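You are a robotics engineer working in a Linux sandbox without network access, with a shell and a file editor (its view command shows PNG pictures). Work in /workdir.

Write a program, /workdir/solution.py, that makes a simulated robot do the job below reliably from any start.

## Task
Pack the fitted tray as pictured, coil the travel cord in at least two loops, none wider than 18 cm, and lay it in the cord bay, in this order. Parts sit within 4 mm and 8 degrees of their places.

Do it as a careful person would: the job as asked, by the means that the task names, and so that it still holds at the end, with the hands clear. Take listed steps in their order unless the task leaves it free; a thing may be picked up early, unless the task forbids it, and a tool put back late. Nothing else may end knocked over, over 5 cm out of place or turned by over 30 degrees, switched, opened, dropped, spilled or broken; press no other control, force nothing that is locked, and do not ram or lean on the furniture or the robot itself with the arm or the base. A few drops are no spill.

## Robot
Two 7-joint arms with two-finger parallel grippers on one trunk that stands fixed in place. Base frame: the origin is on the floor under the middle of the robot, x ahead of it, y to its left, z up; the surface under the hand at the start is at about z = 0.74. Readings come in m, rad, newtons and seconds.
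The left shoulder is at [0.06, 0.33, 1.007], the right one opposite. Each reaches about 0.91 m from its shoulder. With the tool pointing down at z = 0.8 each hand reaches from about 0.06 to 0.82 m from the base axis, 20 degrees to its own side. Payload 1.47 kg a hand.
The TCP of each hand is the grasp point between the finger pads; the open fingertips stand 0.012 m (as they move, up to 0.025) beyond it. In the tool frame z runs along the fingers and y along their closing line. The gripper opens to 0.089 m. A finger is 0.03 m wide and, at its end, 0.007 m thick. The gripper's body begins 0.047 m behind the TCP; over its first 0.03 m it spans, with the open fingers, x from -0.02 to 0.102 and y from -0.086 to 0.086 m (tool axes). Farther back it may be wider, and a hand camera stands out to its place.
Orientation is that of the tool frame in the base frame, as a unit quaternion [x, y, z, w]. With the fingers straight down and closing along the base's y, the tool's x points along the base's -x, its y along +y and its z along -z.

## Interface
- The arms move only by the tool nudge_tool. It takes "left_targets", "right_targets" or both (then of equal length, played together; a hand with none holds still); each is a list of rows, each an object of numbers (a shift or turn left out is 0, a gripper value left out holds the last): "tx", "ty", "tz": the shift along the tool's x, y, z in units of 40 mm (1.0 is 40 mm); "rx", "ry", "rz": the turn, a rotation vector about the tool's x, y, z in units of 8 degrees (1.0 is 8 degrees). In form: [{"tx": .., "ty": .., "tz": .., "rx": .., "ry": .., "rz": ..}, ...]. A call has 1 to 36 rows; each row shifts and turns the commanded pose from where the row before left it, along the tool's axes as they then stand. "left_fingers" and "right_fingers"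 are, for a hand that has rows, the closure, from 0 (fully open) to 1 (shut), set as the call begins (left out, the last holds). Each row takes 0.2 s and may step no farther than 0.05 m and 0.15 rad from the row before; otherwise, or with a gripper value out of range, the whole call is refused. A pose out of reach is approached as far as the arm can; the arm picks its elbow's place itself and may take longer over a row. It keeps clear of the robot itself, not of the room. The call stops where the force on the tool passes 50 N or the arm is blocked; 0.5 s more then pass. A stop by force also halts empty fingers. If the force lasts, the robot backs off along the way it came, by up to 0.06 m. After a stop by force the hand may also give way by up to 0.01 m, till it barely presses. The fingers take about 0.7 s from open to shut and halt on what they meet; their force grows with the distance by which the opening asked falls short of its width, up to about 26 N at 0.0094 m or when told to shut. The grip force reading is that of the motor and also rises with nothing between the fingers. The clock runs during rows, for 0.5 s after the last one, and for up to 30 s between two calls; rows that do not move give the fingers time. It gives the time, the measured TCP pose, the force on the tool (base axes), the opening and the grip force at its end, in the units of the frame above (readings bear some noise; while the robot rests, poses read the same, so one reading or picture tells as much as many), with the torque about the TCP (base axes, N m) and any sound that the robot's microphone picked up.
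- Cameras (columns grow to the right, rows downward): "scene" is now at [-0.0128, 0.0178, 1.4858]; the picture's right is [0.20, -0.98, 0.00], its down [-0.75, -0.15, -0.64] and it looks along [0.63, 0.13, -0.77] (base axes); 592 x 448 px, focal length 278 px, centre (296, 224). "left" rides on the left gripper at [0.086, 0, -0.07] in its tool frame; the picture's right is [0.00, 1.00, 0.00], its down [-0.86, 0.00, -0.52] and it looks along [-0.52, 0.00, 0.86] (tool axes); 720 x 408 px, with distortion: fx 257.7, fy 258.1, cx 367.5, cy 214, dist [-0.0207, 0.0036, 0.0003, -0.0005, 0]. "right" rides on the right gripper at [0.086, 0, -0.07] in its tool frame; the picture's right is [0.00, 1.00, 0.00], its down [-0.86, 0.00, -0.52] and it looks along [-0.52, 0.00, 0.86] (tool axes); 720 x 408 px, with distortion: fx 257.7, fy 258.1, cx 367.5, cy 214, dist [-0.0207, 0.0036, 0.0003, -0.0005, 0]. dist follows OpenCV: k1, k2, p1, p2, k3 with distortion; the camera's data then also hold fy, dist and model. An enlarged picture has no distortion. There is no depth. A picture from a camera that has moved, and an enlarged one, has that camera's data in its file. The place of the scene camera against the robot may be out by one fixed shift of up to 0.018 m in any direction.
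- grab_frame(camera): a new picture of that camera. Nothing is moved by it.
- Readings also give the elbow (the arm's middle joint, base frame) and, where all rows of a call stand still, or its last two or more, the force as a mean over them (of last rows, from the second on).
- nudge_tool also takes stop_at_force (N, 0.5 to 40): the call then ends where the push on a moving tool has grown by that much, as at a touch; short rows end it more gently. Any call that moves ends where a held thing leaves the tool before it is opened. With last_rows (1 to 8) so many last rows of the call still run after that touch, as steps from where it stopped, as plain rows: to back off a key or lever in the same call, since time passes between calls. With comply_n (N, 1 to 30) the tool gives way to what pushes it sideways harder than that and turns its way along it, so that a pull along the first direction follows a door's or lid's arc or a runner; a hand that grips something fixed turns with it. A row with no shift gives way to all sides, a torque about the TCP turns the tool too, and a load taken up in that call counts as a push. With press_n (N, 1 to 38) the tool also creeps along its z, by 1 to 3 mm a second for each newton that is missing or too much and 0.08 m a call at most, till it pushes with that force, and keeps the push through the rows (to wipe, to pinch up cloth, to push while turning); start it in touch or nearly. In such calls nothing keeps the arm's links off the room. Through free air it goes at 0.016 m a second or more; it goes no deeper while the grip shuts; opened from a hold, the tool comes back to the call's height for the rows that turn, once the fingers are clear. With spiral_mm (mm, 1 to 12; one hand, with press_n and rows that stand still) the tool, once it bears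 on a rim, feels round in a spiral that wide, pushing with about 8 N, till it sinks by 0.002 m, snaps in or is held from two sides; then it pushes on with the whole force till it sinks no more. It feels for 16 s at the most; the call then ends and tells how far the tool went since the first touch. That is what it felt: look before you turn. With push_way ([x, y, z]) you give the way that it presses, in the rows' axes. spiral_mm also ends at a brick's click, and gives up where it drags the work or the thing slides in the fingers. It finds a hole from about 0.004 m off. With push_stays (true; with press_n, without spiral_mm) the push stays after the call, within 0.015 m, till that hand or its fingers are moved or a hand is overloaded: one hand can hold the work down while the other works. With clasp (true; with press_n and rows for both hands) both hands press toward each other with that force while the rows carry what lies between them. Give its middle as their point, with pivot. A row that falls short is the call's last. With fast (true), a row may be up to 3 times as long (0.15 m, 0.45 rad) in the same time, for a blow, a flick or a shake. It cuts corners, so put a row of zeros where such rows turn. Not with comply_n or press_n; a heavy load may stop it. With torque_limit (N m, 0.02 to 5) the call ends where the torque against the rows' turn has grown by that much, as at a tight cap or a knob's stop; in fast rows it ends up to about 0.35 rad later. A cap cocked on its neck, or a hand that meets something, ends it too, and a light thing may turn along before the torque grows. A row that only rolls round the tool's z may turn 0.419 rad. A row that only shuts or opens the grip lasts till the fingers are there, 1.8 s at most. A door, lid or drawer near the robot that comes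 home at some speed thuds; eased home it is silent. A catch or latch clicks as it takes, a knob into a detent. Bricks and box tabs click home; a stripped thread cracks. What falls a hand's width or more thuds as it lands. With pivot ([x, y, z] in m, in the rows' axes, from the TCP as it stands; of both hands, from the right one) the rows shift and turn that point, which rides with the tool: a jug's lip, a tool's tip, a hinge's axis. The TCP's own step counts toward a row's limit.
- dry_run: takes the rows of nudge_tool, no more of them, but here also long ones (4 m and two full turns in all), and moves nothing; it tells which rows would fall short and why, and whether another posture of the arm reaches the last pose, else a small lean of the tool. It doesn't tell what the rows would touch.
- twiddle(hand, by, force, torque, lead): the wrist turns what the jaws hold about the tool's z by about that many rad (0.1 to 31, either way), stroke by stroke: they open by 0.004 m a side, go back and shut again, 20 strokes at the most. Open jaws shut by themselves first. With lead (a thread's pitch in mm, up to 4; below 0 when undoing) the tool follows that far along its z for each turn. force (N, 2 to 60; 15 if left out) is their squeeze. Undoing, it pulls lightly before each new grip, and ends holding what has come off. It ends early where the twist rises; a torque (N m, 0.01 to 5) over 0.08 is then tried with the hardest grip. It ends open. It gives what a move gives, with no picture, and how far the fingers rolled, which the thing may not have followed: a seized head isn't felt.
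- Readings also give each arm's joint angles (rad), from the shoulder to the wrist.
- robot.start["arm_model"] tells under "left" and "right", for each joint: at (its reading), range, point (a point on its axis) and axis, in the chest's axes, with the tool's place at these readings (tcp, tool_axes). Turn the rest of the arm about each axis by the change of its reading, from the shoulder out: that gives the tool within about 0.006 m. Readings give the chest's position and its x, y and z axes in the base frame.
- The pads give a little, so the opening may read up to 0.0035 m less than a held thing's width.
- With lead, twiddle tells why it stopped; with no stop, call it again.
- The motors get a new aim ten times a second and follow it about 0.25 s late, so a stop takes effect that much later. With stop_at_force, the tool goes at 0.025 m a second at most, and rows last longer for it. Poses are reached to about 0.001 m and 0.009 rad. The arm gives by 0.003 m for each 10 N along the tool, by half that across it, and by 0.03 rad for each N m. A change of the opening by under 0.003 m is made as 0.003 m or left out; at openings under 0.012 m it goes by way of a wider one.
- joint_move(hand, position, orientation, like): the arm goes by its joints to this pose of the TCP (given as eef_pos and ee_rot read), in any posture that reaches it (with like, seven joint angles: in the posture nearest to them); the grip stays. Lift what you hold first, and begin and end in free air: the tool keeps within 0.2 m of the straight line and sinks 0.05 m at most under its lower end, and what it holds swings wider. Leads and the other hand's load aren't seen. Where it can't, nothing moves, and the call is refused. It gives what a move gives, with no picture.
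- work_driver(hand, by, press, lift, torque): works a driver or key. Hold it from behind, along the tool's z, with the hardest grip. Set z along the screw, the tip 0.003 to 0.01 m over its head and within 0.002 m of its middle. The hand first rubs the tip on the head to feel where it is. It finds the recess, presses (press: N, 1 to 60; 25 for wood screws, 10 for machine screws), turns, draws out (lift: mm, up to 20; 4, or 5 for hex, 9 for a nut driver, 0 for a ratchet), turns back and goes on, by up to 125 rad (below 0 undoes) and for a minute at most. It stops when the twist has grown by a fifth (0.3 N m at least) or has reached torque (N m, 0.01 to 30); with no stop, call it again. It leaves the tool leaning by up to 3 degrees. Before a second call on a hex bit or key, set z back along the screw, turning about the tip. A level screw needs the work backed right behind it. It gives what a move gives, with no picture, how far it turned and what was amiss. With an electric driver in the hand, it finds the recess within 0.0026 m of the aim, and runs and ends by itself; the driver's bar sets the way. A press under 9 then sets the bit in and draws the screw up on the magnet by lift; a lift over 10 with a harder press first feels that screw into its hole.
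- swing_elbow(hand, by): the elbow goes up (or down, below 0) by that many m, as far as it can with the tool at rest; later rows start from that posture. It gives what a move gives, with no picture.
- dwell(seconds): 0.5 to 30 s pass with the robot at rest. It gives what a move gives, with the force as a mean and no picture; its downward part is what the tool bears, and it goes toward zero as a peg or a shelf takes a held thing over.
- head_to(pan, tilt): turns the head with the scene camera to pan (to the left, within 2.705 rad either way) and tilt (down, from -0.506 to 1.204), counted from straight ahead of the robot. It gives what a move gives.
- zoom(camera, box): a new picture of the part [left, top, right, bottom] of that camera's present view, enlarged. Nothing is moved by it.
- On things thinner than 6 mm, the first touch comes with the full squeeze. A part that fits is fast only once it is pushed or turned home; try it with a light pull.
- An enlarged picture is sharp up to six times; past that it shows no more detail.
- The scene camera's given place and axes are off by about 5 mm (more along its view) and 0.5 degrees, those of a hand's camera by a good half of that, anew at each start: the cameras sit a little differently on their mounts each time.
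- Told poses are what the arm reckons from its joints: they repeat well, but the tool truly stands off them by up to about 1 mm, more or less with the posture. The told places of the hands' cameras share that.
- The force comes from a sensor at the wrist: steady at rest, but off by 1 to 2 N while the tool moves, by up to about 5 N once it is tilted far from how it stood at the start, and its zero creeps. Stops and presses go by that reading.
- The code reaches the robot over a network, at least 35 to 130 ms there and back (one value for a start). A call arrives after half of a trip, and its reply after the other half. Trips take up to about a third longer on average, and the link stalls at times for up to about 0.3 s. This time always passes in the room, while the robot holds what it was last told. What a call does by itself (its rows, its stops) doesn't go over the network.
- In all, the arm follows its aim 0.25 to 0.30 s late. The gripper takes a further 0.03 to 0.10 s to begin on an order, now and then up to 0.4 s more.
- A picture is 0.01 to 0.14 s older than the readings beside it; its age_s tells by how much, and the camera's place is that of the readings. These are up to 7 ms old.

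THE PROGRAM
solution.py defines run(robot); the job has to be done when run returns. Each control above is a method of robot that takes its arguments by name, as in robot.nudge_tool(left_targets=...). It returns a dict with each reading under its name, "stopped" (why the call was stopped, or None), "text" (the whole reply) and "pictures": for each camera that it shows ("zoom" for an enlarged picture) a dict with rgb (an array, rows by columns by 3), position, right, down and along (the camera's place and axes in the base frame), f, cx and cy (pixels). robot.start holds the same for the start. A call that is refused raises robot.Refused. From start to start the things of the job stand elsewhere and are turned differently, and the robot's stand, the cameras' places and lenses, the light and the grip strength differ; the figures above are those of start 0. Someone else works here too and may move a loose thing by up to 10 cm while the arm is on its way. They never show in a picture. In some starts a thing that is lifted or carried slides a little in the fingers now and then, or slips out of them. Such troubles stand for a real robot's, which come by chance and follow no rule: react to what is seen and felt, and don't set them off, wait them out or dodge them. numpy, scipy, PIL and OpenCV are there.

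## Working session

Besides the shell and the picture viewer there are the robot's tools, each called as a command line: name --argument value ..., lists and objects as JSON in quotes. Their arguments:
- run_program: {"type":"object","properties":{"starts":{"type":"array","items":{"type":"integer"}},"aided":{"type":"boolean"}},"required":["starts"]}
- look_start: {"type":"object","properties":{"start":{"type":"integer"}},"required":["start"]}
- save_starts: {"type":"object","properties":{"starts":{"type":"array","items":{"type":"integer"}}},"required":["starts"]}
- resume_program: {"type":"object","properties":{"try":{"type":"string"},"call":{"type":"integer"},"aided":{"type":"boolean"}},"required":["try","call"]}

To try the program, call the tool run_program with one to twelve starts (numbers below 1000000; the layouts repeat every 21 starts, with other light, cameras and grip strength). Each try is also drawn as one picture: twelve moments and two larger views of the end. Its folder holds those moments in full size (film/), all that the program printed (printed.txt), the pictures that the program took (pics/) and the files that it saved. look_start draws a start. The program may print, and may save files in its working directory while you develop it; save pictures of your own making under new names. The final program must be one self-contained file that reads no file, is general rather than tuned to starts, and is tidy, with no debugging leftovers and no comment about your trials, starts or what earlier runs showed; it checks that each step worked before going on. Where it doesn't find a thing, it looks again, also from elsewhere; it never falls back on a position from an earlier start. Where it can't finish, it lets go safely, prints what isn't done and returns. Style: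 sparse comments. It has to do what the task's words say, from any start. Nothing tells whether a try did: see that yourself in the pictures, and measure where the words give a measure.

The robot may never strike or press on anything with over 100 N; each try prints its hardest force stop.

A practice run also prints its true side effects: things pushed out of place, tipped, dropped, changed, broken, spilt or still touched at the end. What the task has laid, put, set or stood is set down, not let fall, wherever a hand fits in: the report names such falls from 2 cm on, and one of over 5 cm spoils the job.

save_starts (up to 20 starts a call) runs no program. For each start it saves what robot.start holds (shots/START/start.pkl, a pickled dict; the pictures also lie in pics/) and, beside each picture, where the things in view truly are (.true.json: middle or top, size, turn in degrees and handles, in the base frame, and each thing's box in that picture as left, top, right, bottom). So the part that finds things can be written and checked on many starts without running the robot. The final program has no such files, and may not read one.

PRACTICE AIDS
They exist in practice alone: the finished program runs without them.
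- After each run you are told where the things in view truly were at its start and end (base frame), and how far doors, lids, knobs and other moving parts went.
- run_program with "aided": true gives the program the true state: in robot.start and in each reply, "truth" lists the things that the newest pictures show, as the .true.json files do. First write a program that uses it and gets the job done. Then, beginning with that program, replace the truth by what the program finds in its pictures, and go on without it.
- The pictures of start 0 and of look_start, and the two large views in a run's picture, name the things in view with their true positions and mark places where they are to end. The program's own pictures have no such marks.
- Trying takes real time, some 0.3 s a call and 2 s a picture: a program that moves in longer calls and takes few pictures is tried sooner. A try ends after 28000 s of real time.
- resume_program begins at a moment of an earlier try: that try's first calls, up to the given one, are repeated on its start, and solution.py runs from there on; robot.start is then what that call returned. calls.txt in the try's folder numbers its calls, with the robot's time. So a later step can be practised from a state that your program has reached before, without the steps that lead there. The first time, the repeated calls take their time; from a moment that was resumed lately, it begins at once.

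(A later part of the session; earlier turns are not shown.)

```bash
cd /workdir && cat dev/src/50_room.py dev/src/55_move.py dev/src/57_look.py
```

```text
# ---------------------------------------------------------------- what stands in the way

CELL = 0.004
CORNER = vec(-0.3, -0.9)
CELLS = np.mgrid[0:400, 0:420, 0:1][..., 0].transpose(1, 2, 0) * CELL + [*CORNER, TABLE]
TALL = 2.0
TRAY_BLOCKS = [  # x from, x to, y from, y to and height in mm, in the tray's frame
    (-125, 125, -188, 188, 5), (-125, -121, -188, 188, 29), (121, 125, -188, 188, 29), (-125, 125, -188, -184, 29),
    (-125, 125, 184, 188, 29), (43, 47, -188, -8, 29), (-55, 47, -12, -8, 29), (-35, 55, 3, 93, 18),
    (62, 118, 9, 180, 18), (71, 99, -37, -17, 24), (63, 106, -177, -105, 24), (21, 38, 109, 171, 43),
    (-33, -17, 98, 180, 43), (-118, -112, 125, 155, 43), (-98, -53, 30, 54, 43)]


def stamp(heights, pieces):
    """Raise a height map to the tops of these convex pieces."""
    for piece in pieces:
        hull = cv2.convexHull(((piece[:, :2] - CORNER)[:, ::-1] / CELL * 8).round().astype(np.int32))
        layer = cv2.fillConvexPoly(np.zeros_like(heights), hull, float(piece[:, 2].max()), shift=3)
        np.maximum(heights, layer, out=heights)
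    return heights


def hand_points(gap):
    """Points on the fingers, and on the rest of the hand, in tool axes."""
    tip, half, across = tip_depth(gap), gap / 2, np.linspace(-0.014, 0.014, 5)
    fingers = np.r_[box_points(across, (half, half + 0.007), (tip, tip - 0.008, tip - 0.016)),
                    box_points(across, (half, half + 0.007, half + 0.014), np.arange(tip - 0.024, -0.035, -0.008))]
    body = np.concatenate([
        box_points((-0.018, 0, 0.018), np.linspace(0, 0.6 * half + 0.055, 5), (-0.047, -0.07)),
        box_points((0.04, 0.06, 0.08, 0.1), (0.01, 0.028), (-0.047, -0.07, -0.09)),
        (0.042 * yawed(np.linspace(0, np.pi, 7))[:, None, :, 0] - np.outer(np.arange(0.08, 0.2, 0.022), UP)).reshape(-1, 3)])
    return [np.r_[points, points * [1, -1, 1]] for points in (fingers, body)]


class Relief:
    """A height map that tells how far things stay above it."""

    def __init__(self, heights):
        self.maps = {0: heights}

    def at(self, points, radius=0):
        if radius not in self.maps:
            self.maps[radius] = cv2.dilate(self.maps[0], disc(radius / CELL))
        i = np.clip(((points[..., :2] - CORNER) / CELL).round().astype(int), 0, np.array(CELLS.shape[:2]) - 1)
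        return self.maps[radius][i[..., 0], i[..., 1]]

    def above(self, p, R, points, radius):
        points = p[..., None, :] + points @ np.swapaxes(R, -1, -2)
        return (points[..., 2] - self.at(points, radius)).min(-1)

    def hand(self, p, R, gap, radius):
        fingers, body = hand_points(gap)
        return np.minimum(self.above(p, R, fingers, radius), self.above(p, R, body, radius + 0.008) - 0.004)

    def arm(self, joints):
        elbow, wrist = joints[:, 3:4], np.concatenate([joints[:, 5:], (joints[:, 3:4] + joints[:, 5:6]) / 2], 1)
        return np.min([(points[..., 2] - self.at(points, r)).min(1) - r for points, r in ((elbow, 0.09), (wrist, 0.06))], 0)


class Room:
    """The tray, the parts, and a height map of everything else."""

    def __init__(self):
        self.tray, self.parts = None, {}
        self.seen = np.full(CELLS.shape[:2], TABLE, np.float32)
        self.walls = np.zeros(CELLS.shape[:2], bool)

    def carve(self, views, where):
        """Keep standing only what hides the bare table in all of these views."""
        bare = [cv2.GaussianBlur(coat(view, "table"), (0, 0), 0.7) for view in views]
        cells = np.argwhere(where & (CELLS[..., 0] > self.tray[0] - 0.36) & ~self.walls & ~self.on_tray(CELLS, 0.006))
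        for z in np.r_[np.arange(TABLE, 0.83, 0.005), np.arange(0.83, 1.0, 0.015), TALL]:
            points = CELLS[tuple(cells.T)] + (min(z, 1.0) - TABLE) * UP
            values = np.array([sample(image, view.project(points)) for view, image in zip(views, bare)])
            free = (values > 0.7).any(0)
            known = free | (np.isfinite(values).sum(0) >= 2) | (z > TABLE)
            self.seen[tuple(cells[known].T)] = z
            cells = cells[known & ~free]
            if not len(cells):
                break

    def on_tray(self, points, margin=0.0):
        return (np.abs(to_tray(self.tray, points)[..., :2]) < TRAY_HALF + margin).all(-1)

    def find_walls(self):
        x, y, _ = np.moveaxis(CELLS - [*self.tray[:2], 0], -1, 0)
        tall = self.seen == TALL
        left = (tall[np.abs(x[:, 0] - 0.1) < 0.15].mean(0) > 0.85) & (y[0] > 0.3)
        back = (tall[:, np.abs(y[0] + 0.35) < 0.12].mean(1) > 0.85) & (x[:, 0] > 0.2)
        self.walls = (left.cumsum() > 0) | (back.cumsum() > 0)[:, None]

    def forget(self, name):
        """Take a known part out of the height map; its own shape stands for it."""
        if name in self.parts:
            footprint = stamp(np.zeros_like(self.seen), placed(name, self.parts[name]))
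            self.seen[cv2.dilate(footprint, disc(8 if name == "dryer" else 3)) > 0] = TABLE

    def relief(self, without=None):
        heights = self.seen.copy()
        if self.tray is None:
            return Relief(heights)
        tall, run = heights == TALL, np.zeros_like(heights)
        for i in range(1, len(run)):
            run[i] = (run[i - 1] + CELL) * (heights[i] > TABLE + 0.05)
        behind = np.abs(CELLS[..., 1] - self.tray[1]) < 0.25
        leaning = TABLE + np.maximum(0.015 + 1.2 * run, 0.1 * ~behind)  # leaflets lean back
        heights[tall] = leaning[tall]
        heights[self.walls] = TALL
        stamp(heights, [from_tray(self.tray, box_points(b[:2], b[2:4], b[4:]) / 1000) + TABLE * UP for b in TRAY_BLOCKS])
        for name, T in self.parts.items():
            if name != without:
                stamp(heights, placed(name, T))
        return Relief(heights)


# ---------------------------------------------------------------- moving about

SAFE = 0.04


def outward(hand, p):
    return unit((p - hand.chain.shoulder) * [1, 1, 0])


class Bench:
    """Both arms in the room."""

    def __init__(self, robot):
        self.link, self.room = Link(robot), Room()
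        self.hands = self.left, self.right = Hand(self.link, "left"), Hand(self.link, "right")

    def aloft(self, hand, relief, p, R, extra, q=None):
        """A pose well clear of everything that is reached from this one in a straight line."""
        gap, up = hand.gap, max(0, SAFE + extra - relief.hand(p, R, hand.gap, 0.024))
        spots = np.array([p + min(up, 0.3) * UP - pull * outward(hand, p) for pull in (0, 0.02, 0.04, 0.07, 0.1, 0.15, 0.2)])
        angles, miss = hand.chain.inverse(spots, np.tile(R, (len(spots), 1, 1)), q, swivel=0 if q is None else q[2])
        for spot, q in zip(spots[miss < 0.001], angles[miss < 0.001]):
            line = relief.hand(np.linspace(p, spot, 12), R, gap, 0.004)
            if line.min() >= min(line[0], 0.01) - 0.001 and relief.hand(spot, R, gap, 0.024) > SAFE - 0.005:
                return spot, q
        return None

    def travel(self, hand, p, R):
        """Take the empty hand to a pose, over everything in between."""
        if np.linalg.norm(hand.p - p) < 0.004 and np.linalg.norm(rotvec(hand.R.T @ R)) < 0.03:
            return
        relief, now = self.room.relief(), hand.read("joint angles")
        for extra in (0, 0.03, 0.07, 0.12, 0.2):
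            start, goal = self.aloft(hand, relief, hand.p, hand.R, extra, now), self.aloft(hand, relief, p, R, extra)
            if start is None or goal is None:
                continue
            tcp, tool, joints, _ = hand.chain.forward(np.linspace(start[1], goal[1], 20))
            if relief.hand(tcp, tool, hand.gap, 0.016).min() > SAFE - 0.015 and relief.arm(joints).min() > 0:
                if np.linalg.norm(start[0] - hand.p) > 0.002:
                    hand.move(start[0])
                hand.jump(goal[0], R, goal[1])
                if np.linalg.norm(goal[0] - p) > 0.002 and hand.move(p, R):
                    raise Trouble(f"the {hand.side} hand was held up on its way")
                return
        raise Trouble(f"there is no clear way for the {hand.side} hand")

    def park(self, hand):
        side = 0.28 if hand is self.left else -0.45
        self.travel(hand, vec(0.33, side, 1.08), aim())

    def go(self, hand, p, R):
        """Travel with the other arm out of the way."""
        self.park(self.left if hand is self.right else self.right)
        try:
            self.travel(hand, p, R)
        except Trouble as why:
            log("via park:", why)  #D
            self.park(hand)
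            self.travel(hand, p, R)

    def glance(self, hand, eye, target, facing, size=None):
        """A picture of the target from about there, or None if the hand cannot get there."""
        relief = self.room.relief()
        tries = [viewpoint(eye - pull * outward(hand, eye), target, np.radians(facing + more))
                 for pull in (0, 0.03, 0.06, 0.1, 0.15, 0.2) for more in (0, 30, -30)]
        p, R = map(np.array, zip(*tries))
        q, miss = hand.chain.inverse(p, R)
        fine = (miss < 0.001) & (relief.hand(p, R, hand.gap, 0.024) > SAFE) & (relief.arm(hand.chain.forward(q)[2]) > 0)
        for i in np.flatnonzero(fine)[:2]:
            try:
                self.go(hand, p[i], R[i])
                return hand.look() if size is None else hand.look(target, size)
            except Trouble as why:
                log("glance:", why)  #D
        return None

    def tour(self, hand, centre, stops, size=None):
        """Pictures from several stops: (eye, target) from the centre, and the heading faced."""
        centre = vec(centre[0], centre[1], TABLE)
        views = [self.glance(hand, centre + eye, centre + [*target, 0], facing, size) for eye, target, facing in stops]
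        views = [view for view in views if view is not None]
        if not views:
            raise Trouble(f"the {hand.side} hand cannot get a view")
        return views


# ---------------------------------------------------------------- surveying the table

ORDER = ["diffuser", "nozzle", "adapter", "spray", "cap", "brush", "dryer"]
LEFT_TRAY = [((-0.06, 0.05, 0.27), (-0.02, 0.02), -100), ((-0.06, -0.06, 0.27), (-0.02, -0.02), 70)]
LEFT_SIDE = [((-0.05, 0.2, 0.3), (0.05, 0.35), 30), ((0.1, 0.25, 0.3), (0.08, 0.35), 20)]
RIGHT_TRAY = [((-0.06, -0.05, 0.27), (-0.02, -0.02), 100), ((-0.1, -0.02, 0.3), (-0.05, -0.02), 0),
              ((-0.08, -0.12, 0.3), (-0.03, -0.1), -70)]
RIGHT_SIDE = [((-0.06, -0.25, 0.35), (-0.02, -0.33), -70), ((-0.18, -0.37, 0.33), (-0.16, -0.37), 0),
              ((0.14, -0.34, 0.33), (0.16, -0.34), 0), ((-0.02, -0.55, 0.35), (0.0, -0.42), 90)]
FRONT = [((-0.22, -0.1, 0.33), (-0.22, -0.05), 80), ((-0.25, 0.06, 0.33), (-0.22, 0.1), 80)]
ROUND = [((-0.08, 0.07, 0.24), (0, 0), -20), ((-0.08, -0.09, 0.24), (0, 0), 25)]
FOUND = 0.44


class Surveyor(Bench):
    """Knows where things are."""

    def survey(self):
        room = self.room
        self.park(self.right)
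        for eye in ((0.55, 0.09, 1.17), (0.52, -0.02, 1.2), (0.45, 0.2, 1.2), (0.6, 0.12, 1.12)):
            first = self.glance(self.left, vec(*eye), vec(eye[0] + 0.03, eye[1], TABLE), 0)
            tray = spot_tray(first) if first else None
            if tray is not None:
                break
        else:
            raise Trouble("the tray is nowhere to be seen")
        tray, _ = fit_tray([first], tray)
        left = [first] + self.tour(self.left, tray, LEFT_TRAY)
        beside = self.tour(self.left, tray, LEFT_SIDE)
        right = self.tour(self.right, tray, RIGHT_TRAY)
        loose = self.tour(self.right, tray, RIGHT_SIDE)
        views = left + beside + right + loose
        hands = [self.left] * len(left + beside) + [self.right] * len(right + loose)
        room.tray, share = fit_tray(views, tray, hands=hands)
        log("tray", room.tray, round(share, 2))  #D
        for hand in self.hands:
            own = [view for view, owner in zip(views, hands) if owner is hand]
            hand.tint = table_tint(own, room.tray)
            for view in own:
                view.tint = hand.tint
        room.carve(views, ~room.walls)
        room.find_walls()
        for name in ORDER:
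            self.search(name, beside if name == "dryer" else loose)
            room.forget(name)

    def spots(self, views):
        """Where something might rest within these views."""
        spots = box_points(np.arange(0.25, 1.05, 0.005), np.arange(-0.7, 0.6, 0.005), [TABLE])
        inside = [np.abs(view.project(spots) / view.rgb.shape[1::-1] - 0.5).max(1) < 0.48 for view in views]
        spots = spots[(np.sum(inside, 0) >= min(2, len(views))) & (Relief(self.room.walls * TALL).at(spots) == 0)]
        spots[self.room.on_tray(spots), 2] = FLOOR
        return spots

    def search(self, name, views):
        """Look for a part anywhere in these views."""
        spots = self.spots(views)
        for other, T in self.room.parts.items():
            if other != name:
                spots = spots[np.linalg.norm(spots[:, :2] - T[:2, 3], axis=1) > 0.02]
        T, score = find(name, views, spots) if len(spots) else (None, 0)
        log("search", name, None if T is None else T[:3, 3], round(score, 2))  #D
        self.room.parts.pop(name, None)
        if score > FOUND:
            self.room.parts[name] = T
        return score > FOUND

    def others(self, name):
        return [piece for other, T in self.room.parts.items() if other != name for piece in placed(other, T)]

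    def confirm(self, name, views):
        """Fit a part anew near where it was last seen."""
        if name not in self.room.parts:
            return False
        T = self.room.parts[name]
        spread = vec(0.004, 0.004, 0, 0, 0, 0.1 * (name in PERIODS))
        above = RING_TOP if np.linalg.norm((T - self.place(name))[:2, 3]) < 0.01 else 0
        starts = [frame(shift, np.eye(3)) @ T for shift in np.r_[[vec(0, 0, 0)], box_points((-0.003, 0.003), (-0.003, 0.003), [0])]]
        fit, score = best_fit(name, starts, views, spread, (4, 2.5, 1.5, 1.5), above=above)
        colour = likeness(name, fit, views)
        log("confirm", name, (fit - T)[:3, 3] * 1000, round(np.degrees(rotvec(fit[:3, :3] @ T[:3, :3].T)[2]), 1), round(colour, 2), round(score / (colour + 1e-9), 2))  #D
        there = colour > 0.2 and score > 0.55 * colour
        if there:
            self.room.parts[name] = fit
        return there

    def place(self, name):
        """The pose in which a part belongs."""
        x, y, z, yaw = PLACES[name]
        T = frame(from_tray(self.room.tray, vec(x, y, TABLE + z)), yawed(self.room.tray[2] + np.radians(yaw)))
        if name == "cap" and "spray" in self.room.parts:
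            T[:2, 3] = self.room.parts["spray"][:2, 3]
        return T

    def refit_tray(self, views, hidden):
        tray, share = fit_tray(views, self.room.tray, hidden, reaches=(3.9, 3, 2, 1.5))
        log("refit tray", (tray - self.room.tray) * 1000, round(share, 2))  #D
        if share > 0.55:
            self.room.tray = tray

    def beside_tray(self, points):
        return to_tray(self.room.tray, points)[..., 1] < -TRAY_HALF[1]

    def review_loose(self):
        """Look again at everything to the right of the tray."""
        room = self.room
        views = self.tour(self.right, room.tray, RIGHT_SIDE)
        room.carve(views, self.beside_tray(CELLS))
        for name in [name for name, T in room.parts.items() if self.beside_tray(T[:3, 3])]:
            if self.confirm(name, views) or self.search(name, views):
                room.forget(name)

    def locate(self, name):
        """The present pose of a part, from new pictures."""
        room = self.room
        if name in room.parts and self.beside_tray(room.parts[name][:3, 3]):
            self.review_loose()
        elif name in room.parts:
            middle = moved(room.parts[name], np.concatenate(SHAPES[name]).mean(0))
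            on_tray = room.on_tray(middle)
            hand = self.left if middle[1] > room.tray[1] else self.right
            views = self.tour(hand, middle, ROUND, 0.25) if on_tray or middle[1] < room.tray[1] + 0.2 else self.tour(hand, room.tray, LEFT_SIDE)
            if on_tray:
                self.refit_tray(views, self.others(None))
            if not self.confirm(name, views):
                self.search(name, views)
        for hand, stops in ((self.right, RIGHT_TRAY), (self.right, RIGHT_SIDE), (self.left, LEFT_SIDE), (self.right, FRONT)):
            if name not in room.parts and self.search(name, self.tour(hand, room.tray, stops)):
                room.forget(name)
        if name not in room.parts:
            raise Trouble(f"the {name} is nowhere to be seen")
        return room.parts[name]
```

```bash
cd /workdir && cat dev/rod.py dev/pq.py dev/k1.py dev/r2.py; cat dev/k1v.py
```

```text
import numpy as np, mujoco
from scipy.spatial.transform import Rotation as Rot
from scipy.ndimage import gaussian_filter1d
TRAY=np.array([0.625,0.11,0.])
HD=np.array([-np.sin(0.197),-np.cos(0.197),0]); ROOT=np.array([0.054,0,0])+0.136*HD
D0=(np.array([.653,.503,.782]),Rot.from_rotvec([.24,.14,-.022]).as_matrix())
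D1=(np.array([.514,.25,.781]),np.eye(3))
def wxyz(R): return np.roll(Rot.from_matrix(R).as_quat(),1)
def rest(N,D0,drop):
    W=np.load('/workdir/dev/cord0.npy'); r=D0[0]+D0[1]@ROOT
    P=np.c_[W,np.full(len(W),0.7425)]; s=np.arange(len(P))*.01
    P[:,:2]+=(r[:2]-P[0,:2])*np.exp(-s/.03)[:,None]; P[:,2]+=(r[2]-.7425)*np.exp(-(s/drop)**2)+.0035*np.exp(-(1.1-s)/.03)
    Q=np.r_[2*P[0]-P[8:0:-1],P,2*P[-1]-P[-2:-10:-1]]; P=gaussian_filter1d(Q,0.8,axis=0)[8:-8]
    c=np.r_[0,np.cumsum(np.linalg.norm(np.diff(P,axis=0),axis=1))]; u=np.linspace(0,c[-1],N+1)
    return np.c_[[np.interp(u,c,P[:,k]) for k in range(3)]].T
def f(v): return ' '.join(f'{x:.6g}' for x in np.ravel(v))
class Rod:
    def __init__(s,Lg=0.155,gj=1.0,mu=0.45,mplug=0.025,N=40,rho=0.03,dt=0.006,tau=0.03,mutray=None,tilt=1.0,drop=.012,lscale=1.015,mend=1.0,hand=True,muf=1.0,cone='elliptic',it=40,solver='PGS'):
        s.N=N; s.dt=dt; Dr=(D0[0]+[0,0,-.0055*(1-tilt)],Rot.from_rotvec(np.array([.24*tilt,.14*tilt,-.022])).as_matrix()); P=rest(N,Dr,drop); P=P[0]+(P-P[0])*lscale; l=np.linalg.norm(P[1]-P[0]); s.l=l; EI=rho*9.81*Lg**3; k=EI/l; mutray=mutray or mu
        Fs=[]
        for i in range(N+1):
            t=(P[i+1]-P[i]) if i<N else np.array([0,-1,0.055]); t=t/np.linalg.norm(t); y=np.cross([0,0,1],t); y/=np.linalg.norm(y); Fs.append(np.array([t,y,np.cross(t,y)]).T)
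        body=''; pp,pR=Dr
        arm=k*dt*dt*1.0
        for i in range(N+1):
            body+=f'<body name="c{i}" pos="{f(pR.T@(P[i]-pp))}" quat="{f(wxyz(pR.T@Fs[i]))}">'; pp,pR=P[i],Fs[i]
            m=2 if i==0 else mend if i==N else 1
            for ax,kk in (('0 1 0',k*m),('0 0 1',k*m),('1 0 0',k*gj*m)):
                body+=f'<joint type="hinge" axis="{ax}" stiffness="{kk}" damping="{kk*tau}" armature="{arm}"/>'
            if i<N: body+=f'<geom type="capsule" fromto="0 0 0 {np.linalg.norm(P[i+1]-P[i])} 0 0" size="0.0025" mass="{rho*l}" friction="{mu}" {"contype=\'0\' conaffinity=\'0\'" if i==0 else "contype='3'"}/>'
            else: body+=f'<geom type="capsule" fromto="0.005 0 0 0.02 0 0" size="0.006" mass="{mplug*.2}" friction="{mu}"/><geom type="box" pos="0.037 0 0" size="0.015 0.015 0.0085" mass="{mplug*.75}" friction="{mu}"/><geom type="box" pos="0.06 0 0" size="0.008 0.007 0.003" mass="{mplug*.05}" friction="{mu}"/>'
        body+='</body>'*(N+1)
        def box(x0,x1,y0,y1,z1): return f'<geom type="box" pos="{f(TRAY+[(x0+x1)/2,(y0+y1)/2,.72+(z1+.02)/2])}" size="{f([(x1-x0)/2,(y1-y0)/2,(z1+.02)/2])}" friction="{mutray}" contype="0"/>'
        tray=box(-.125,.125,-.188,.188,.005)+box(-.125,-.121,-.188,.188,.029)+box(.121,.125,-.188,.188,.029)+box(-.125,.125,-.188,-.184,.029)+box(.043,.047,-.188,-.008,.029)+box(-.055,.047,-.012,-.008,.029)+box(-.098,-.052,.034,.05,.043)
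        for c,r,h in (((.01,.048),.04,.03),((.01,.048),.025,.061),((.09,.028),.014,.079)):
            tray+=f'<geom type="cylinder" pos="{f(TRAY+[*c,.74+h/2])}" size="{r} {h/2}" friction="{mu}" contype="0"/>'
        tray+=f'<geom type="capsule" fromto="{f(TRAY+[.086,-.11,.761])} {f(TRAY+[.086,-.16,.761])}" size="0.016" friction="{mu}" contype="0"/>'
        tray+=f'<geom type="box" pos="0.888 0.14 0.873" euler="0 40 0" size="0.003 0.19 0.172" friction="{mu}" contype="0"/>'
        h0=np.array([.054,0,0])
        hands=''.join(f'''<body name="{h}" mocap="true" pos="0 {y} 2">
<geom type="box" pos="0 0 -0.085" size="0.025 0.05 0.04" contype="0" conaffinity="{int(hand)}" friction="{mu}"/><geom type="box" pos="0.086 0 -0.08" size="0.015 0.02 0.015" contype="0" conaffinity="{int(hand)}" friction="{mu}"/></body>
<body name="{h}a" mocap="true" pos="0 {y} 2.5"><geom type="box" pos="0 0 -0.0115" size="0.014 0.0035 0.036" contype="0" conaffinity="2" friction="{muf}"/><geom type="box" pos="0 0.007 -0.024" size="0.012 0.006 0.024" contype="0" conaffinity="2" friction="{muf}"/></body>
<body name="{h}b" mocap="true" pos="0 {y} 3"><geom type="box" pos="0 0 -0.0115" size="0.014 0.0035 0.036" contype="0" conaffinity="2" friction="{muf}"/><geom type="box" pos="0 -0.007 -0.024" size="0.012 0.006 0.024" contype="0" conaffinity="2" friction="{muf}"/></body>''' for h,y in (('right',-1),('left',1)))
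        xml=f'''<mujoco><option timestep="{dt}" integrator="implicitfast" cone="{cone}" impratio="3" iterations="{it}" jacobian="dense" solver="{solver}" tolerance="1e-5"/>
<default><geom solref="{2*dt} 1" solimp="0.99 0.999 0.001"/></default><worldbody><geom type="plane" pos="0 0 0.74" size="2 2 1" friction="{mu}" contype="0"/>{tray}
<body name="dryer" mocap="true" pos="{f(Dr[0])}" quat="{f(wxyz(Dr[1]))}"><geom type="capsule" fromto="{f(h0)} {f(h0+.105*HD)}" size="0.015" contype="0" friction="{mu}"/><geom type="capsule" fromto="0.036 0 0 0.1 0 0" size="0.035" contype="0" friction="{mu}"/>{body}</body>{hands}</worldbody>
<equality><weld name="right" body1="right" body2="c{N}" active="false" solref="{2*dt} 1" solimp="0.999 0.9999 0.001" torquescale="0.3"/><weld name="left" body1="left" body2="c{N}" active="false" solref="{2*dt} 1" solimp="0.999 0.9999 0.001" torquescale="0.3"/></equality></mujoco>'''
        s.m=mujoco.MjModel.from_xml_string(xml); s.d=mujoco.MjData(s.m); s.ids=[s.m.body(f'c{i}').id for i in range(N+1)]
        s.mid={n:s.m.body(n).mocapid[0] for n in ('dryer','right','left','righta','rightb','lefta','leftb')}; s.gap={'left':0.027,'right':0.027}
        mujoco.mj_forward(s.m,s.d); s.log=[]
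    def nodes(s): return s.d.xpos[s.ids].copy()
    def frame(s,i=-1): return s.d.xpos[s.ids[i]].copy(),s.d.xmat[s.ids[i]].reshape(3,3).copy()
    def pose(s,n): return s.d.mocap_pos[s.mid[n]].copy(),Rot.from_quat(np.roll(s.d.mocap_quat[s.mid[n]],-1)).as_matrix()
    def put(s,n,p,R):
        q=wxyz(R); s.d.mocap_pos[s.mid[n]]=p; s.d.mocap_quat[s.mid[n]]=q
        if n!='dryer':
            for k,g in (('a',1),('b',-1)): s.d.mocap_pos[s.mid[n+k]]=p+R[:,1]*g*(s.gap[n]/2+.0035); s.d.mocap_quat[s.mid[n+k]]=q
    def grip(s,h,i=-1,rel=None):
        p,R=s.pose(h); q,Q=s.frame(i); e=s.m.equality(h).id; s.m.eq_obj2id[e]=s.ids[i]
        a,B=rel if rel is not None else (R.T@(q-p),R.T@Q)
        s.m.eq_data[e,:3]=0; s.m.eq_data[e,3:6]=a; s.m.eq_data[e,6:10]=wxyz(B); s.d.eq_active[e]=1
    def release(s,h): s.d.eq_active[s.m.equality(h).id]=0
    def wait(s,T): mujoco.mj_step(s.m,s.d,max(1,int(round(T/s.dt))))
    def path(s,n,ps,Rs,T,sub=1):
        """n may be a name; ps, Rs are way points, T seconds in all"""
        p0,R0=s.pose(n); ps=np.r_[[p0],ps]; qs=np.array([wxyz(R) for R in [R0,*Rs]])
        for i in range(1,len(qs)):
            if qs[i]@qs[i-1]<0: qs[i]*=-1
        K=max(1,int(T/s.dt/sub)); u=np.arange(1,K+1)/K*(len(ps)-1); g=np.arange(len(ps))
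        P=np.c_[[np.interp(u,g,ps[:,k]) for k in range(3)]].T; Q=np.c_[[np.interp(u,g,qs[:,k]) for k in range(4)]].T; Q/=np.linalg.norm(Q,axis=1)[:,None]
        Y=Rot.from_quat(np.roll(Q,-1,1)).apply([0,1,0])
        for p,q,y in zip(P,Q,Y):
            s.d.mocap_pos[s.mid[n]]=p; s.d.mocap_quat[s.mid[n]]=q
            if n!='dryer':
                for k,g in (('a',1),('b',-1)): s.d.mocap_pos[s.mid[n+k]]=p+y*g*(s.gap[n]/2+.0035); s.d.mocap_quat[s.mid[n+k]]=q
            mujoco.mj_step(s.m,s.d,sub)
    def move(s,n,p,R,speed=0.2,rest=0.4):
        p0,R0=s.pose(n); rv=Rot.from_matrix(R0.T@R).as_rotvec(); T=max(np.linalg.norm(p-p0)/speed,np.linalg.norm(rv)/(speed*3.3),0.2)
        u=np.arange(1,9)/8; s.path(n,[p0+(p-p0)*x for x in u],[R0@Rot.from_rotvec(rv*x).as_matrix() for x in u],T)
        if rest: s.wait(rest)
    def save(s): return [a.copy() for a in (s.d.qpos,s.d.qvel,s.d.mocap_pos,s.d.mocap_quat,s.d.eq_active,s.m.eq_data,s.m.eq_obj2id)]
    def restore(s,st):
        for a,b in zip((s.d.qpos,s.d.qvel,s.d.mocap_pos,s.d.mocap_quat,s.d.eq_active,s.m.eq_data,s.m.eq_obj2id),st): a[:]=b
        mujoco.mj_forward(s.m,s.d)
def aim(yaw=0.0,pitch=0.0,roll=0.0): return Rot.from_euler('ZYZ',[yaw,-pitch,roll]).as_matrix()@np.diag([1.,-1.,-1.])
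GD=np.array([HD,np.cross([0,0,-1],HD),[0,0,-1]]).T; gD=np.array([0.054,0,0.008])+0.058*HD
def carry(r,p,R,speed=.15): Rd=R@GD.T; r.move('dryer',np.array(p)-Rd@gD,Rd,speed)
def replay(r):
    out={}; r.wait(.3); p=D0[0]+D0[1]@gD; place=D1[0]+gD
    carry(r,p+[0,-.01,.1],D0[1]@GD,.1); carry(r,[.5,.38,.88],GD); out['a']=r.nodes()
    carry(r,[.38,.3,.86],GD); carry(r,[.38,.05,.86],GD); out['b']=r.nodes()
    carry(r,place+[0,-.03,.07],GD); carry(r,place+[0,0,.05],GD); out['c']=r.nodes(); carry(r,place,GD,.05); r.wait(.5); out['0']=r.nodes()
    a=np.radians(-26); R=aim(a); c=np.array([.527,-.256,.748]); d=np.array([np.cos(a),np.sin(a),0]); p=c-.006*d+[0,0,.018]
    F=Rot.from_euler('ZY',[a,-.09]).as_matrix(); rel=(R.T@(c-.0345*F[:,0]-p),R.T@F)
    q,Q=r.frame(); R1=Q@rel[1].T; r.put('right',q-R1@rel[0],R1); r.grip('right',rel=rel); r.move('right',p,R)
    for k,(q,Q) in enumerate(((p+[0,0,.1],R),([.45,-.3,1.1],aim(-.8)),([.45,-.65,1.1],aim(-1.4)),([.4,-.85,1.],aim(-1.4)),([.4,-.65,.9],aim(-1.4)),([.4,-.3,.85],aim(-1.4)),([.4,-.3,.768],aim(-1.4)))):
        r.move('right',np.array(q),Q,rest=.8); out[str(k+1)]=r.nodes()
    return out
import cv2
SIDE=0
def draw(r,txt='',S=380):
    """top view (x up, y left) above a side view"""
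    X=r.nodes(); q,Q=r.frame(); im=np.full((int(.54*S)+SIDE*int(.22*S),int(.76*S),3),255,np.uint8)
    top=lambda p:(int((.32-p[1])*S),int((.76-p[0])*S)); side=lambda p:(int((.38-p[1])*S),int((.61+.14-(p[2]-.74))*S))
    for a,b in (((-.123,-.186),(.123,.186)),((-.123,-.186),(.045,-.01))): cv2.rectangle(im,top(TRAY+[*a,0]),top(TRAY+[*b,0]),(200,170,120),1)
    for c,rr in (((.01,.048),.04),((.09,.028),.014)): cv2.circle(im,top(TRAY+[*c,0]),int(rr*S),(150,150,150),1)
    cv2.line(im,top(D1[0]+[.054,0,0]),top(D1[0]+ROOT),(170,170,170),8)
    cv2.rectangle(im,side([0,.298,.74]),side([0,-.078,.769]),(200,170,120),1); cv2.line(im,side([0,.4,.74]),side([0,-.6,.74]),(180,180,180),1)
    X=np.r_[X,[q+.068*Q[:,0]]]
    for f in (top,side)[:1+SIDE]:
        for i in np.argsort(X[1:,2]+X[:-1,2]):
            z=(X[i,2]+X[i+1,2])/2; c=(0,0,0) if z<.758 else (0,150,0) if z<.769 else (255,140,0) if z<.79 else (255,0,0) if z<.85 else (0,0,255)
            cv2.line(im,f(X[i]),f(X[i+1]),c,5 if i==len(X)-2 else 2,cv2.LINE_AA)
        for h,c in (('right',(200,0,200)),('left',(0,170,200))):
            p,R=r.pose(h)
            if p[2]<1.9: cv2.circle(im,f(p),4,c,1); cv2.line(im,f(p),f(p-.06*R[:,2]),c,1)
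    cv2.putText(im,txt,(3,12),0,.42,(0,0,0),1,cv2.LINE_AA); cv2.rectangle(im,(0,0),im.shape[1::-1],(0,0,0),1); return im
def sheet(ims,cols=6,out='/tmp/a.png'):
    ims=list(ims)
    while len(ims)%cols: ims.append(ims[0]*0+255)
    cv2.imwrite(out,np.vstack([np.hstack(ims[i:i+cols]) for i in range(0,len(ims),cols)])[...,::-1])
def stats(r):
    X=r.nodes(); q,Q=r.frame(); X=np.r_[X,[q+.06*Q[:,0]]]; T=np.diff(X,axis=0); a=np.unwrap(np.arctan2(T[:,1],T[:,0])); c=X-TRAY-[-.039,-.098,0]; w=np.unwrap(np.arctan2(c[:,1],c[:,0]))
    out=np.maximum(np.abs(c[3:,0])-.082,np.abs(c[3:,1])-.086)
    return dict(turn=round(float(a[-2]-a[0])/2/np.pi,2),wind=round(float(w[-2]-w[0])/2/np.pi,2),out=round(out.max()*1000),nout=int((out>0).sum()),zmax=round((X[5:,2].max()-.74)*1000))
def seated(r):
    r.wait(.2); carry(r,D0[0]+D0[1]@gD+[0,-.01,.1],D0[1]@GD,.15); carry(r,[.5,.38,.88],GD); carry(r,D1[0]+gD+[0,0,.07],GD); carry(r,D1[0]+gD,GD,.1); r.wait(.5)
def takeplug(r,h='right'):
    q,Q=r.frame(); a=np.arctan2(Q[1,0],Q[0,0]); R=aim(a); p=q+.0285*Q[:,0]+[0,0,.018]; r.gap[h]=.027; r.put(h,p,R); r.grip(h); return p,a
def yawpath(r,h,keys,speed=.2,ims=None):
    """keys: rows x,y,z,heading(deg)[,lean toward +x, lean toward +y]; first row is the present"""
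    K=np.array([list(k)+[0]*(6-len(k)) for k in keys],float)
    for a,b in zip(K,K[1:]):
        T=max(np.linalg.norm(b[:3]-a[:3])/speed,abs(b[3]-a[3])/(speed*400),.3); u=np.arange(1,13)[:,None]/12; P=a+(b-a)*u
        r.path(h,P[:,:3],[Rot.from_rotvec(np.radians([p[5],-p[4],0])).as_matrix()@aim(np.radians(p[3])) for p in P],T); r.wait(.15)
        if ims is not None: ims.append(draw(r,f'{h[0]} {b[0]:.2f} {b[1]:.2f} {b[2]:.3f} {b[3]:.0f}'))

def takecord(r,h,sv,head=None):
    i=int(sv/r.l); q,Q=r.frame(i); a=np.arctan2(Q[1,0],Q[0,0]); p=q+r.l/2*Q[:,0]+[0,0,.022]; r.gap[h]=.0062; r.put(h,p,aim(a)); r.grip(h,i); return p,a
def letgo(r,h,gap,T=.4):
    r.release(h); p,R=r.pose(h)
    for g in np.linspace(r.gap[h],gap,20): r.gap[h]=g; r.put(h,p,R); r.wait(T/20)
def away(r,h,d=.12):
    p,R=r.pose(h); r.move(h,p-d*R[:,2],R,rest=0); r.put(h,np.array([0,0,2.+(h=='left')]),R)
def dedup(a,ref): return a+360*round((ref-a)/360)
def setshape(r,P,twist=lambda s:0):
    """P a dense curve from the root; twist(s) extra roll of the frames"""
    c=np.r_[0,np.cumsum(np.linalg.norm(np.diff(P,axis=0),axis=1))]; u=np.arange(r.N+2)*r.l; X=np.c_[[np.interp(u,c,P[:,k]) for k in range(3)]].T
    r.put('dryer',*D1); F=D1[1]; G=None
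    for i in range(r.N+1):
        B=Rot.from_quat(np.roll(r.m.body_quat[r.ids[i]],-1)).as_matrix(); t=X[i+1]-X[i]; t/=np.linalg.norm(t)
        if G is None: G=F@B
        ax=np.cross(G[:,0],t); G=Rot.from_rotvec(ax/(np.linalg.norm(ax)+1e-12)*np.arccos(np.clip(G[:,0]@t,-1,1))).as_matrix()@G
        W=G@Rot.from_euler('X',twist(u[i])).as_matrix(); r.d.qpos[3*i:3*i+3]=Rot.from_matrix((F@B).T@W).as_euler('YZX'); F=W
    r.d.qvel[:]=0; mujoco.mj_forward(r.m,r.d)
def coil(R=.068):
    C=TRAY+[-.039,-.098,0]; root=D1[0]+ROOT; th=np.radians(180)+np.linspace(0,18,600); rr=R-np.linspace(0,.015,600)
    H=np.c_[C[0]+rr*np.cos(th),C[1]+rr*np.sin(th),.752+.01*np.exp(-(th-np.pi)*1.5)+.0*th]; H[:,2]+=np.clip((th-np.pi-4)/6.28,0,3)*.005
    u=np.linspace(0,1,30,endpoint=False)[:,None]; a,b,c,d=root,root+.03*HD,H[0]+[0,.03,.006],H[0]
    return np.r_[(1-u)**3*a+3*u*(1-u)**2*b+3*u*u*(1-u)*c+u**3*d,H]
from rod2 import *; import sys,time,functools,pickle
from cma import cma
def world3(seed,spread=1.):
    g=np.random.default_rng(seed); e=lambda v:np.exp(g.normal()*v*spread); n=lambda v:g.normal()*v*spread
    r=Sim(Lg=.137*e(.07),gj=1.4*e(.2),mu=.465*e(.12),mutray=.45*e(.2),muc=.7*e(.25),mplug=.0257*e(.25),dr=(-.03+n(.1),-.24+n(.08),-.115+n(.04)),dz=-.001,drop=.029,lscale=1.013+n(.005),mroot=1.9,tau=.032,N=40 if spread==0 else int(g.integers(38,43))); seated(r); return r
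def curve(r):
    X=r.nodes(); u=np.arange(len(X))*r.l; s=np.arange(0,u[-1],.005); return np.array([np.interp(s,u,c) for c in X.T]).T,s
def crossing(r):
    X,s=curve(r); D=np.linalg.norm(X[:,None,:2]-X[:,:2],axis=2); D[(s[:,None]>s-.25)|(s<.8)|(s[:,None]<.35)]=9; i,j=np.unravel_index(D.argmin(),D.shape)
    a=np.degrees(np.unwrap(np.arctan2(*np.gradient(X,axis=0)[:,1::-1].T)))
    return dict(d=D[i,j],s0=s[i],s1=s[j],tail=s[-1]-s[j],p=(X[i]+X[j])/2,a0=a[i],a1=a[j]-360,dz=X[j,2]-X[i,2],z=X[i:j,2].max())
from cal2 import drag,A as REAL
SH={'left':np.array([[.06,.33],[.06,.38],[.01,.38]]),'right':np.array([[.06,-.33],[.06,-.28],[.01,-.28]])}
LAM=np.radians(np.arange(0,60.))
def leaned(r,k,window=False):
    """adds the outward lean that the arm needs; books what breaks its limits"""
    k=np.r_[k,np.zeros(6-len(k))]; d=k[:2]-r.sh; R=np.linalg.norm(d); u=d/R
    ok=np.hypot(R-.247*np.sin(LAM)-.076*np.cos(LAM),k[2]+.247*np.cos(LAM)-.076*np.sin(LAM)-1.007)<.638; need=(ok.argmax() if ok.any() else 60)-k[4:]@u
    if R>.62 and need>0: k[4:]+=need*u
    ah=np.degrees(np.arctan2(d[1],d[0])); r.bad+=window*(max(0,k[3]-ah-196)+max(0,ah-k[3]-185))*.5+max(0,np.hypot(*k[4:])-28)*.5+max(0,.29-k[0])*300
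    return k
def path(r,keys,ims=None,d=0,window=False):
    for k in keys:
        k=leaned(r,k,window); r.to(k+d,rest=0,speed=.15)
        if ims is not None: ims.append(show(r,str(np.round(k[:4],2).tolist())))
def pinch(r,c,gap=.04,dh=0):
    a=(c['a0']+c['a1'])/2+dh; p=c['p']; k=leaned(r,np.array([p[0],p[1],r.floor(p)+.0247,a,0,0])); r.setgap(gap); r.go(k+[0,0,.05,0,0,0],k,rest=0); r.jaws(.0058,.5); idx=r.between(); r.weld(idx); return idx
def start(seed,ims=None):
    r=world3(seed); r.sh=SH['right'][seed%3]
    if seed%2: drag(r,REAL,2.5)
    if ims is not None: ims.append(show(r))
    r.plug(-90); a=r.at.copy(); path(r,[a+[0,0,.04,0,0,0],[.40,-.55,1.0,-80]],ims); r.wait(.3); return r
def dirn(a): return np.array([np.cos(np.radians(a)),np.sin(np.radians(a)),0])
def cross_over(r,s0=.6,delta=55,tail=.025,ims=None):
    X,s=curve(r); i=int(s0/.005); t=X[i+4]-X[i-4]; a0=np.degrees(np.arctan2(t[1],t[0])); a1=a0+360-delta; p=X[i]+(tail+.03)*dirn(a1); r.plug(250); a=r.at.copy()
    k=np.array([p[0],p[1],.7655,a1,0,0]); up=np.array([0,0,.025,0,0,0]); path(r,[a+up,k+up,k]); r.drop(.04,.3)
    if ims is not None: ims.append(show(r,'crossed'))
def txt(c): return ' '.join(f'{k} {np.round(v,0 if k[0]=="a" else 3)}' for k,v in c.items())
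if __name__=='__main__':
    ims=[]
    for seed in range(4):
        I=[]; r=start(seed,I); path(r,[[.62,-.36,.86,-10],[.74,-.26,.82,70],[.68,-.15,.82,150],[.56,-.15,.81,230],[.51,-.21,.767,280]],I); r.drop(.04,.3); cross_over(r,ims=I); print(txt(crossing(r))); cross_over(r,ims=I); print(txt(crossing(r))); ims+=I[2:5]+I[6:]
    sheet(ims,7); cv2.imwrite('/tmp/a.png',cv2.resize(cv2.imread('/tmp/a.png'),None,fx=.8,fy=.8,interpolation=cv2.INTER_AREA))
from l1 import *
from cal2 import res
exec(open('dev/r2.py').read().split("def clamp")[1].split("NAMES=")[0].join(["def clamp",""]))
def world5(seed,spread=1.):
    g=np.random.default_rng(seed); e=lambda v:np.exp(g.normal()*v*spread); n=lambda v:g.normal()*v*spread
    r=Sim(Lg=.143*e(.05),gj=.78*e(.12),mu=.44*e(.15),mutray=.45*e(.25),muc=.7*e(.3),mplug=.0255*e(.15),dr=(n(.1),-.23+n(.06),-.125+n(.04)),dz=-.001,drop=.031,lscale=1.013+n(.004),mroot=2.2,tau=.032,N=int(g.integers(39,44))); seated(r); drag(r,TA,1.5); return r
KEEP=lambda r:(r.d.qpos,r.d.qvel,r.d.eq_active,r.m.eq_data,r.m.eq_obj2id)
@functools.lru_cache(None)
def base(seed):
    r=world5(seed); loop(r,(.36,-.15,.7665,260)); return r,[a.copy() for a in KEEP(r)]
def held(seed,s0,tail):
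    r,A=base(seed); r.d.warning.number[:]=0
    for a,b in zip(KEEP(r),A): a[:]=b
    r.d.qacc_warmstart[:]=0; r.bad=0; mujoco.mj_forward(r.m,r.d); r.sh=SH['right'][seed%3]; clamp(r,s0,1.105-tail)
    r.to(r.at+[0,0,.04,0,0,0],rest=0,speed=.25); r.to([.42,-.19,.88,-85],rest=0,speed=.25); r.to([.52,-.17,.9,75],rest=0,speed=.25); return r
def ground(p,m):
    x,y=(p-TRAY[:2]).T; h=np.where((np.abs(x)<.125+m)&(np.abs(y)<.188+m),.769,.74); h=np.where((np.abs(x+.039)<.082-m)&(np.abs(y+.098)<.086-m),.747,h)
    for c,r,z in (((.01,.048),.04,.775),((.01,.048),.026,.801),((.09,.028),.014,.82),((.085,-.11),.017,.777),((.085,-.155),.017,.777),((-.082,.015),.008,.787),((-.078,.04),.017,.796),((-.07,.07),.018,.796),((-.06,.14),.05,.818),((.01,.14),.04,.818),((.09,.12),.05,.8)): h=np.where(np.hypot(x-c[0],y-c[1])<r+m,np.maximum(h,z),h)
    return h
def clear(K):
    P=np.concatenate([np.linspace(a,b,10) for a,b in zip(K,K[1:])]); pen=0
    for ax,ay in ((.015,.012),(.015,-.012),(-.015,.012),(-.015,-.012)):
        a=np.radians(P[:,3]); q=P[:,:2]+np.c_[ax*np.cos(a)-ay*np.sin(a),ax*np.sin(a)+ay*np.cos(a)]+.0245*np.radians(P[:,4:6])
        pen=np.maximum(pen,ground(q,.005)+.003-(P[:,2]-.0245))
    cam=P[:,:2]-.085*np.c_[np.cos(a),np.sin(a)]; pen=np.maximum(pen,ground(cam,.035)+.008-(P[:,2]+.047-.1*np.radians(np.hypot(*P[:,4:6].T))))
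    return 150*np.maximum(pen,0).sum()
NK=6
def keys(x):
    x=np.array(x); K=np.zeros((NK,6)); K[:,:4]=x[2:2+4*NK].reshape(NK,4); l=x[2+4*NK:].reshape(3,2); K[[1,3,5],4:]=l; K[0,4:]=l[0]/2; K[2,4:]=(l[0]+l[1])/2; K[4,4:]=(l[1]+l[2])/2; return K
def play(x,seed,ims=None,noise=1.,gen=0):
    g=np.random.default_rng(seed+1000*gen); s0,tail=np.clip(x[0],.52,.70),np.clip(x[1],.05,.11); r=held(seed,s0+noise*g.normal()*.010,tail+noise*g.normal()*.008); K=keys(x)
    r.bad+=300*(abs(s0-x[0])+abs(tail-x[1]))+1000*max(0,K[-1,2]-.785)+max(0,np.hypot(*K[-1,4:])-15)+np.maximum(0,K[:,3]-395).sum()+clear(np.r_[[r.at],K])+max(0,.36-(1.105-tail-s0))*300
    K[:,2]=np.maximum(K[:,2],.773)
    if ims is not None: ims.append(show(r))
    path(r,K,ims); r.held=r.score(); r.drop(.02,.6)
    if ims is not None: ims.append(show(r,'%.0f %.0f'%(r.held,r.score())))
    return r
def cost(x,gen):
    out=[]
    for k in range(2):
        r=play(x,(2*gen+k)%12,gen=gen); out.append(.5*min(r.held,150)+.5*min(r.score(),130)+r.bad)
    return np.mean(out)
INIT={'a':[.60,.06, .62,-.10,.88,90, .68,.03,.89,130, .62,.12,.89,200, .53,.10,.86,260, .52,.02,.81,310, .55,-.04,.778,340, 0,0,0,0,0,0],
      'b':[.62,.06, .66,-.20,.83,70, .68,-.05,.84,120, .63,.05,.85,180, .55,.06,.84,250, .53,-.01,.81,310, .57,-.045,.778,365, 0,0,0,0,0,0]}
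SIG=[.015,.012]+[.035,.035,.025,22]*4+[.02,.025,.012,18]+[.012,.015,.003,14]+[9]*4+[6]*2
if __name__=='__main__':
    x0=INIT[sys.argv[2]] if sys.argv[2] in INIT else np.load(f'dev/k1_{sys.argv[2]}.npy'); f=float(sys.argv[4]) if len(sys.argv)>4 else 1
    x,b=cma(cost,x0,np.array(SIG)*f,400,lam=20,T=float(sys.argv[1])); np.save(f'dev/k1_{sys.argv[3]}.npy',x)
import lib
from l1 import *
from cal2 import res
def clamp(r,s0,s1,gap=.0058):
    """weld both strands into the fingers at these arc lengths"""
    p0,a0=r.point(s0); p1,a1=r.point(s1); a0=dedup(a0,-60); a1=dedup(a1,-130); th=(a0+a1)/2; p=(p0+p1)/2; k=np.array([p[0],p[1],.7655,th,0,0]); R=tool(th); r.d.eq_active[:]=0; r.m.eq_obj1id[:]=r.m.body('hand').id; r.setgap(.14); r.set(k[:3],R); r.at=k; G=[]
    for e,(s,z) in enumerate(((s0,.0222),(s1,.0168))):
        i=int(s/r.l); q,Q=r.frame(i); t=R[:,0]; ax=np.cross(Q[:,0],t); W=Rot.from_rotvec(ax/np.linalg.norm(ax)*np.arccos(Q[:,0]@t)).as_matrix()@Q
        r.m.eq_obj2id[e]=r.ids[i]; r.d.eq_active[e]=1; G.append((R.T@(q-k[:3]),np.array([-(s-i*r.l),0,z]),Rot.from_matrix(R.T@Q),Rot.from_matrix(R.T@W)))
    for u in np.linspace(0,1,13)[1:]:
        for e,(a,b,A,B) in enumerate(G): r.m.eq_data[e,:3]=0; r.m.eq_data[e,3:6]=a+u*(b-a); r.m.eq_data[e,6:10]=np.roll((A*Rot.from_rotvec(u*(A.inv()*B).as_rotvec())).as_quat(),1)
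        r.wait(.03)
    r.jaws(gap+.004,.15)
def pts(r): q,Q=r.frame(); return np.r_[curve(r)[0][::2],[q+u*Q[:,0] for u in (.02,.04,.06)]]
def loop(r,end=(.36,-.18,.7665,260)):
    r.sh=SH['right'][0]; r.plug(-60); path(r,[r.at+[0,0,.04,0,0,0],[.40,-.55,1.0,-80],[.45,-.5,.9,-60],[.62,-.34,.8,10],[.72,-.25,.8,60],[.68,-.12,.82,130],[.56,-.07,.83,200],[.48,-.11,.81,270],[.375,-.155,.785,266],end])
NAMES='Lg gj mu mplug dr0 dr1 dr2 mroot s0 s1 drop'.split(); X0=[.14,.7,.48,.024,-.03,-.24,-.115,1.9,.705,1.03,.029]; SIG=[.008,.15,.05,.004,.08,.06,.04,.3,.008,.008,.005]
def mk(x,**k):
    Lg,gj,mu,mp,a,b,c,mr,s0,s1,dp=x; r=Sim(Lg=Lg,gj=max(gj,.1),mu=mu,mutray=.45,muc=.7,mplug=max(mp,.005),dr=(a,b,c),dz=-.001,drop=max(dp,.005),lscale=1.013,mroot=max(mr,.5),tau=.032,N=40,**k); seated(r); return r
V=lib.load('026','w')[2:]; XD=np.load('runs/023_start1/trace_d.npy')
def dist(v):
    g=v.raw['rgb'].mean(2); m=g<.42*np.median(g); from scipy.ndimage import distance_transform_edt as edt
    return edt(~m).astype(np.float32)
DM=[dist(v) for v in V]
def replay(x):
    r=mk(x); drag(r,TA,1.5); e0=np.linalg.norm(res(r)-TA,axis=1).mean()*1000; loop(r); drag(r,XD,1.); clamp(r,*x[8:10]); S=[]
    for K in ([r.at+[0,0,.04,0,0,0],[.42,-.19,.88,-85]],[[.52,-.17,.9,75]],[[.604,.029,.938,152,-8,-2]],[[.479,-.002,.91,142,-15,-4],[.56,.049,.921,280,-4,0]],[[.483,.056,.821,355,-3,-1]],[[.555,-.045,.776,385,-2.6,-1.3]]):
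        path(r,K); r.wait(.4); S.append(pts(r))
    return S,e0
def cost(x,g=0):
    try: S,e0=replay(x)
    except Exception: return 99
    E=[np.minimum(lib.sample(d,v.project(X),0)*np.linalg.norm(X-v.p,axis=1)/v.f*1000,25).mean() for v,d,X in zip(V,DM,S)]
    return float(np.nan_to_num(np.mean(E)+.15*e0+.03*(((np.array(x)-X0)/SIG)**2).sum()/3,nan=99))
if __name__=='__main__':
    if len(sys.argv)>1: x,b=cma(cost,X0,SIG,100,lam=14,T=float(sys.argv[1])); np.save('dev/r2.npy',x)
    x=np.load('dev/r2.npy'); print(dict(zip(NAMES,x.round(3).tolist())),cost(x)); S,e=replay(x); print(e)
    ims=[cv2.resize(lib.dots(v,a,r=1.5),(600,340),interpolation=cv2.INTER_AREA) for v,a in zip(V,S)]; cv2.imwrite('/tmp/a.png',np.vstack([np.hstack(ims[:3]),np.hstack(ims[3:])])[...,::-1])
import sys; AR=sys.argv[1:]; sys.argv=sys.argv[:1]
from k1 import *
import os; os.system('rm -f /tmp/a.png')
x=INIT[AR[0]] if AR[0] in INIT else np.load(f'dev/k1_{AR[0]}.npy') if not AR[0].startswith('/') else eval(open(AR[0]).readlines()[-1].split(' ',5)[5]); ims=[]; t=time.time()
print(np.round(x[:2],3),keys(x).round(3).tolist())
for n,seed in enumerate(eval(AR[1])):
    I=[]; r=play(x,seed,I); ims+=I if n<int(AR[2]) else I[-2:]; print(seed,round(r.held),round(r.score()),round(r.bad),*stats(r).values(),end=' | ')
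out(ims,8,.75); print(time.time()-t)
```

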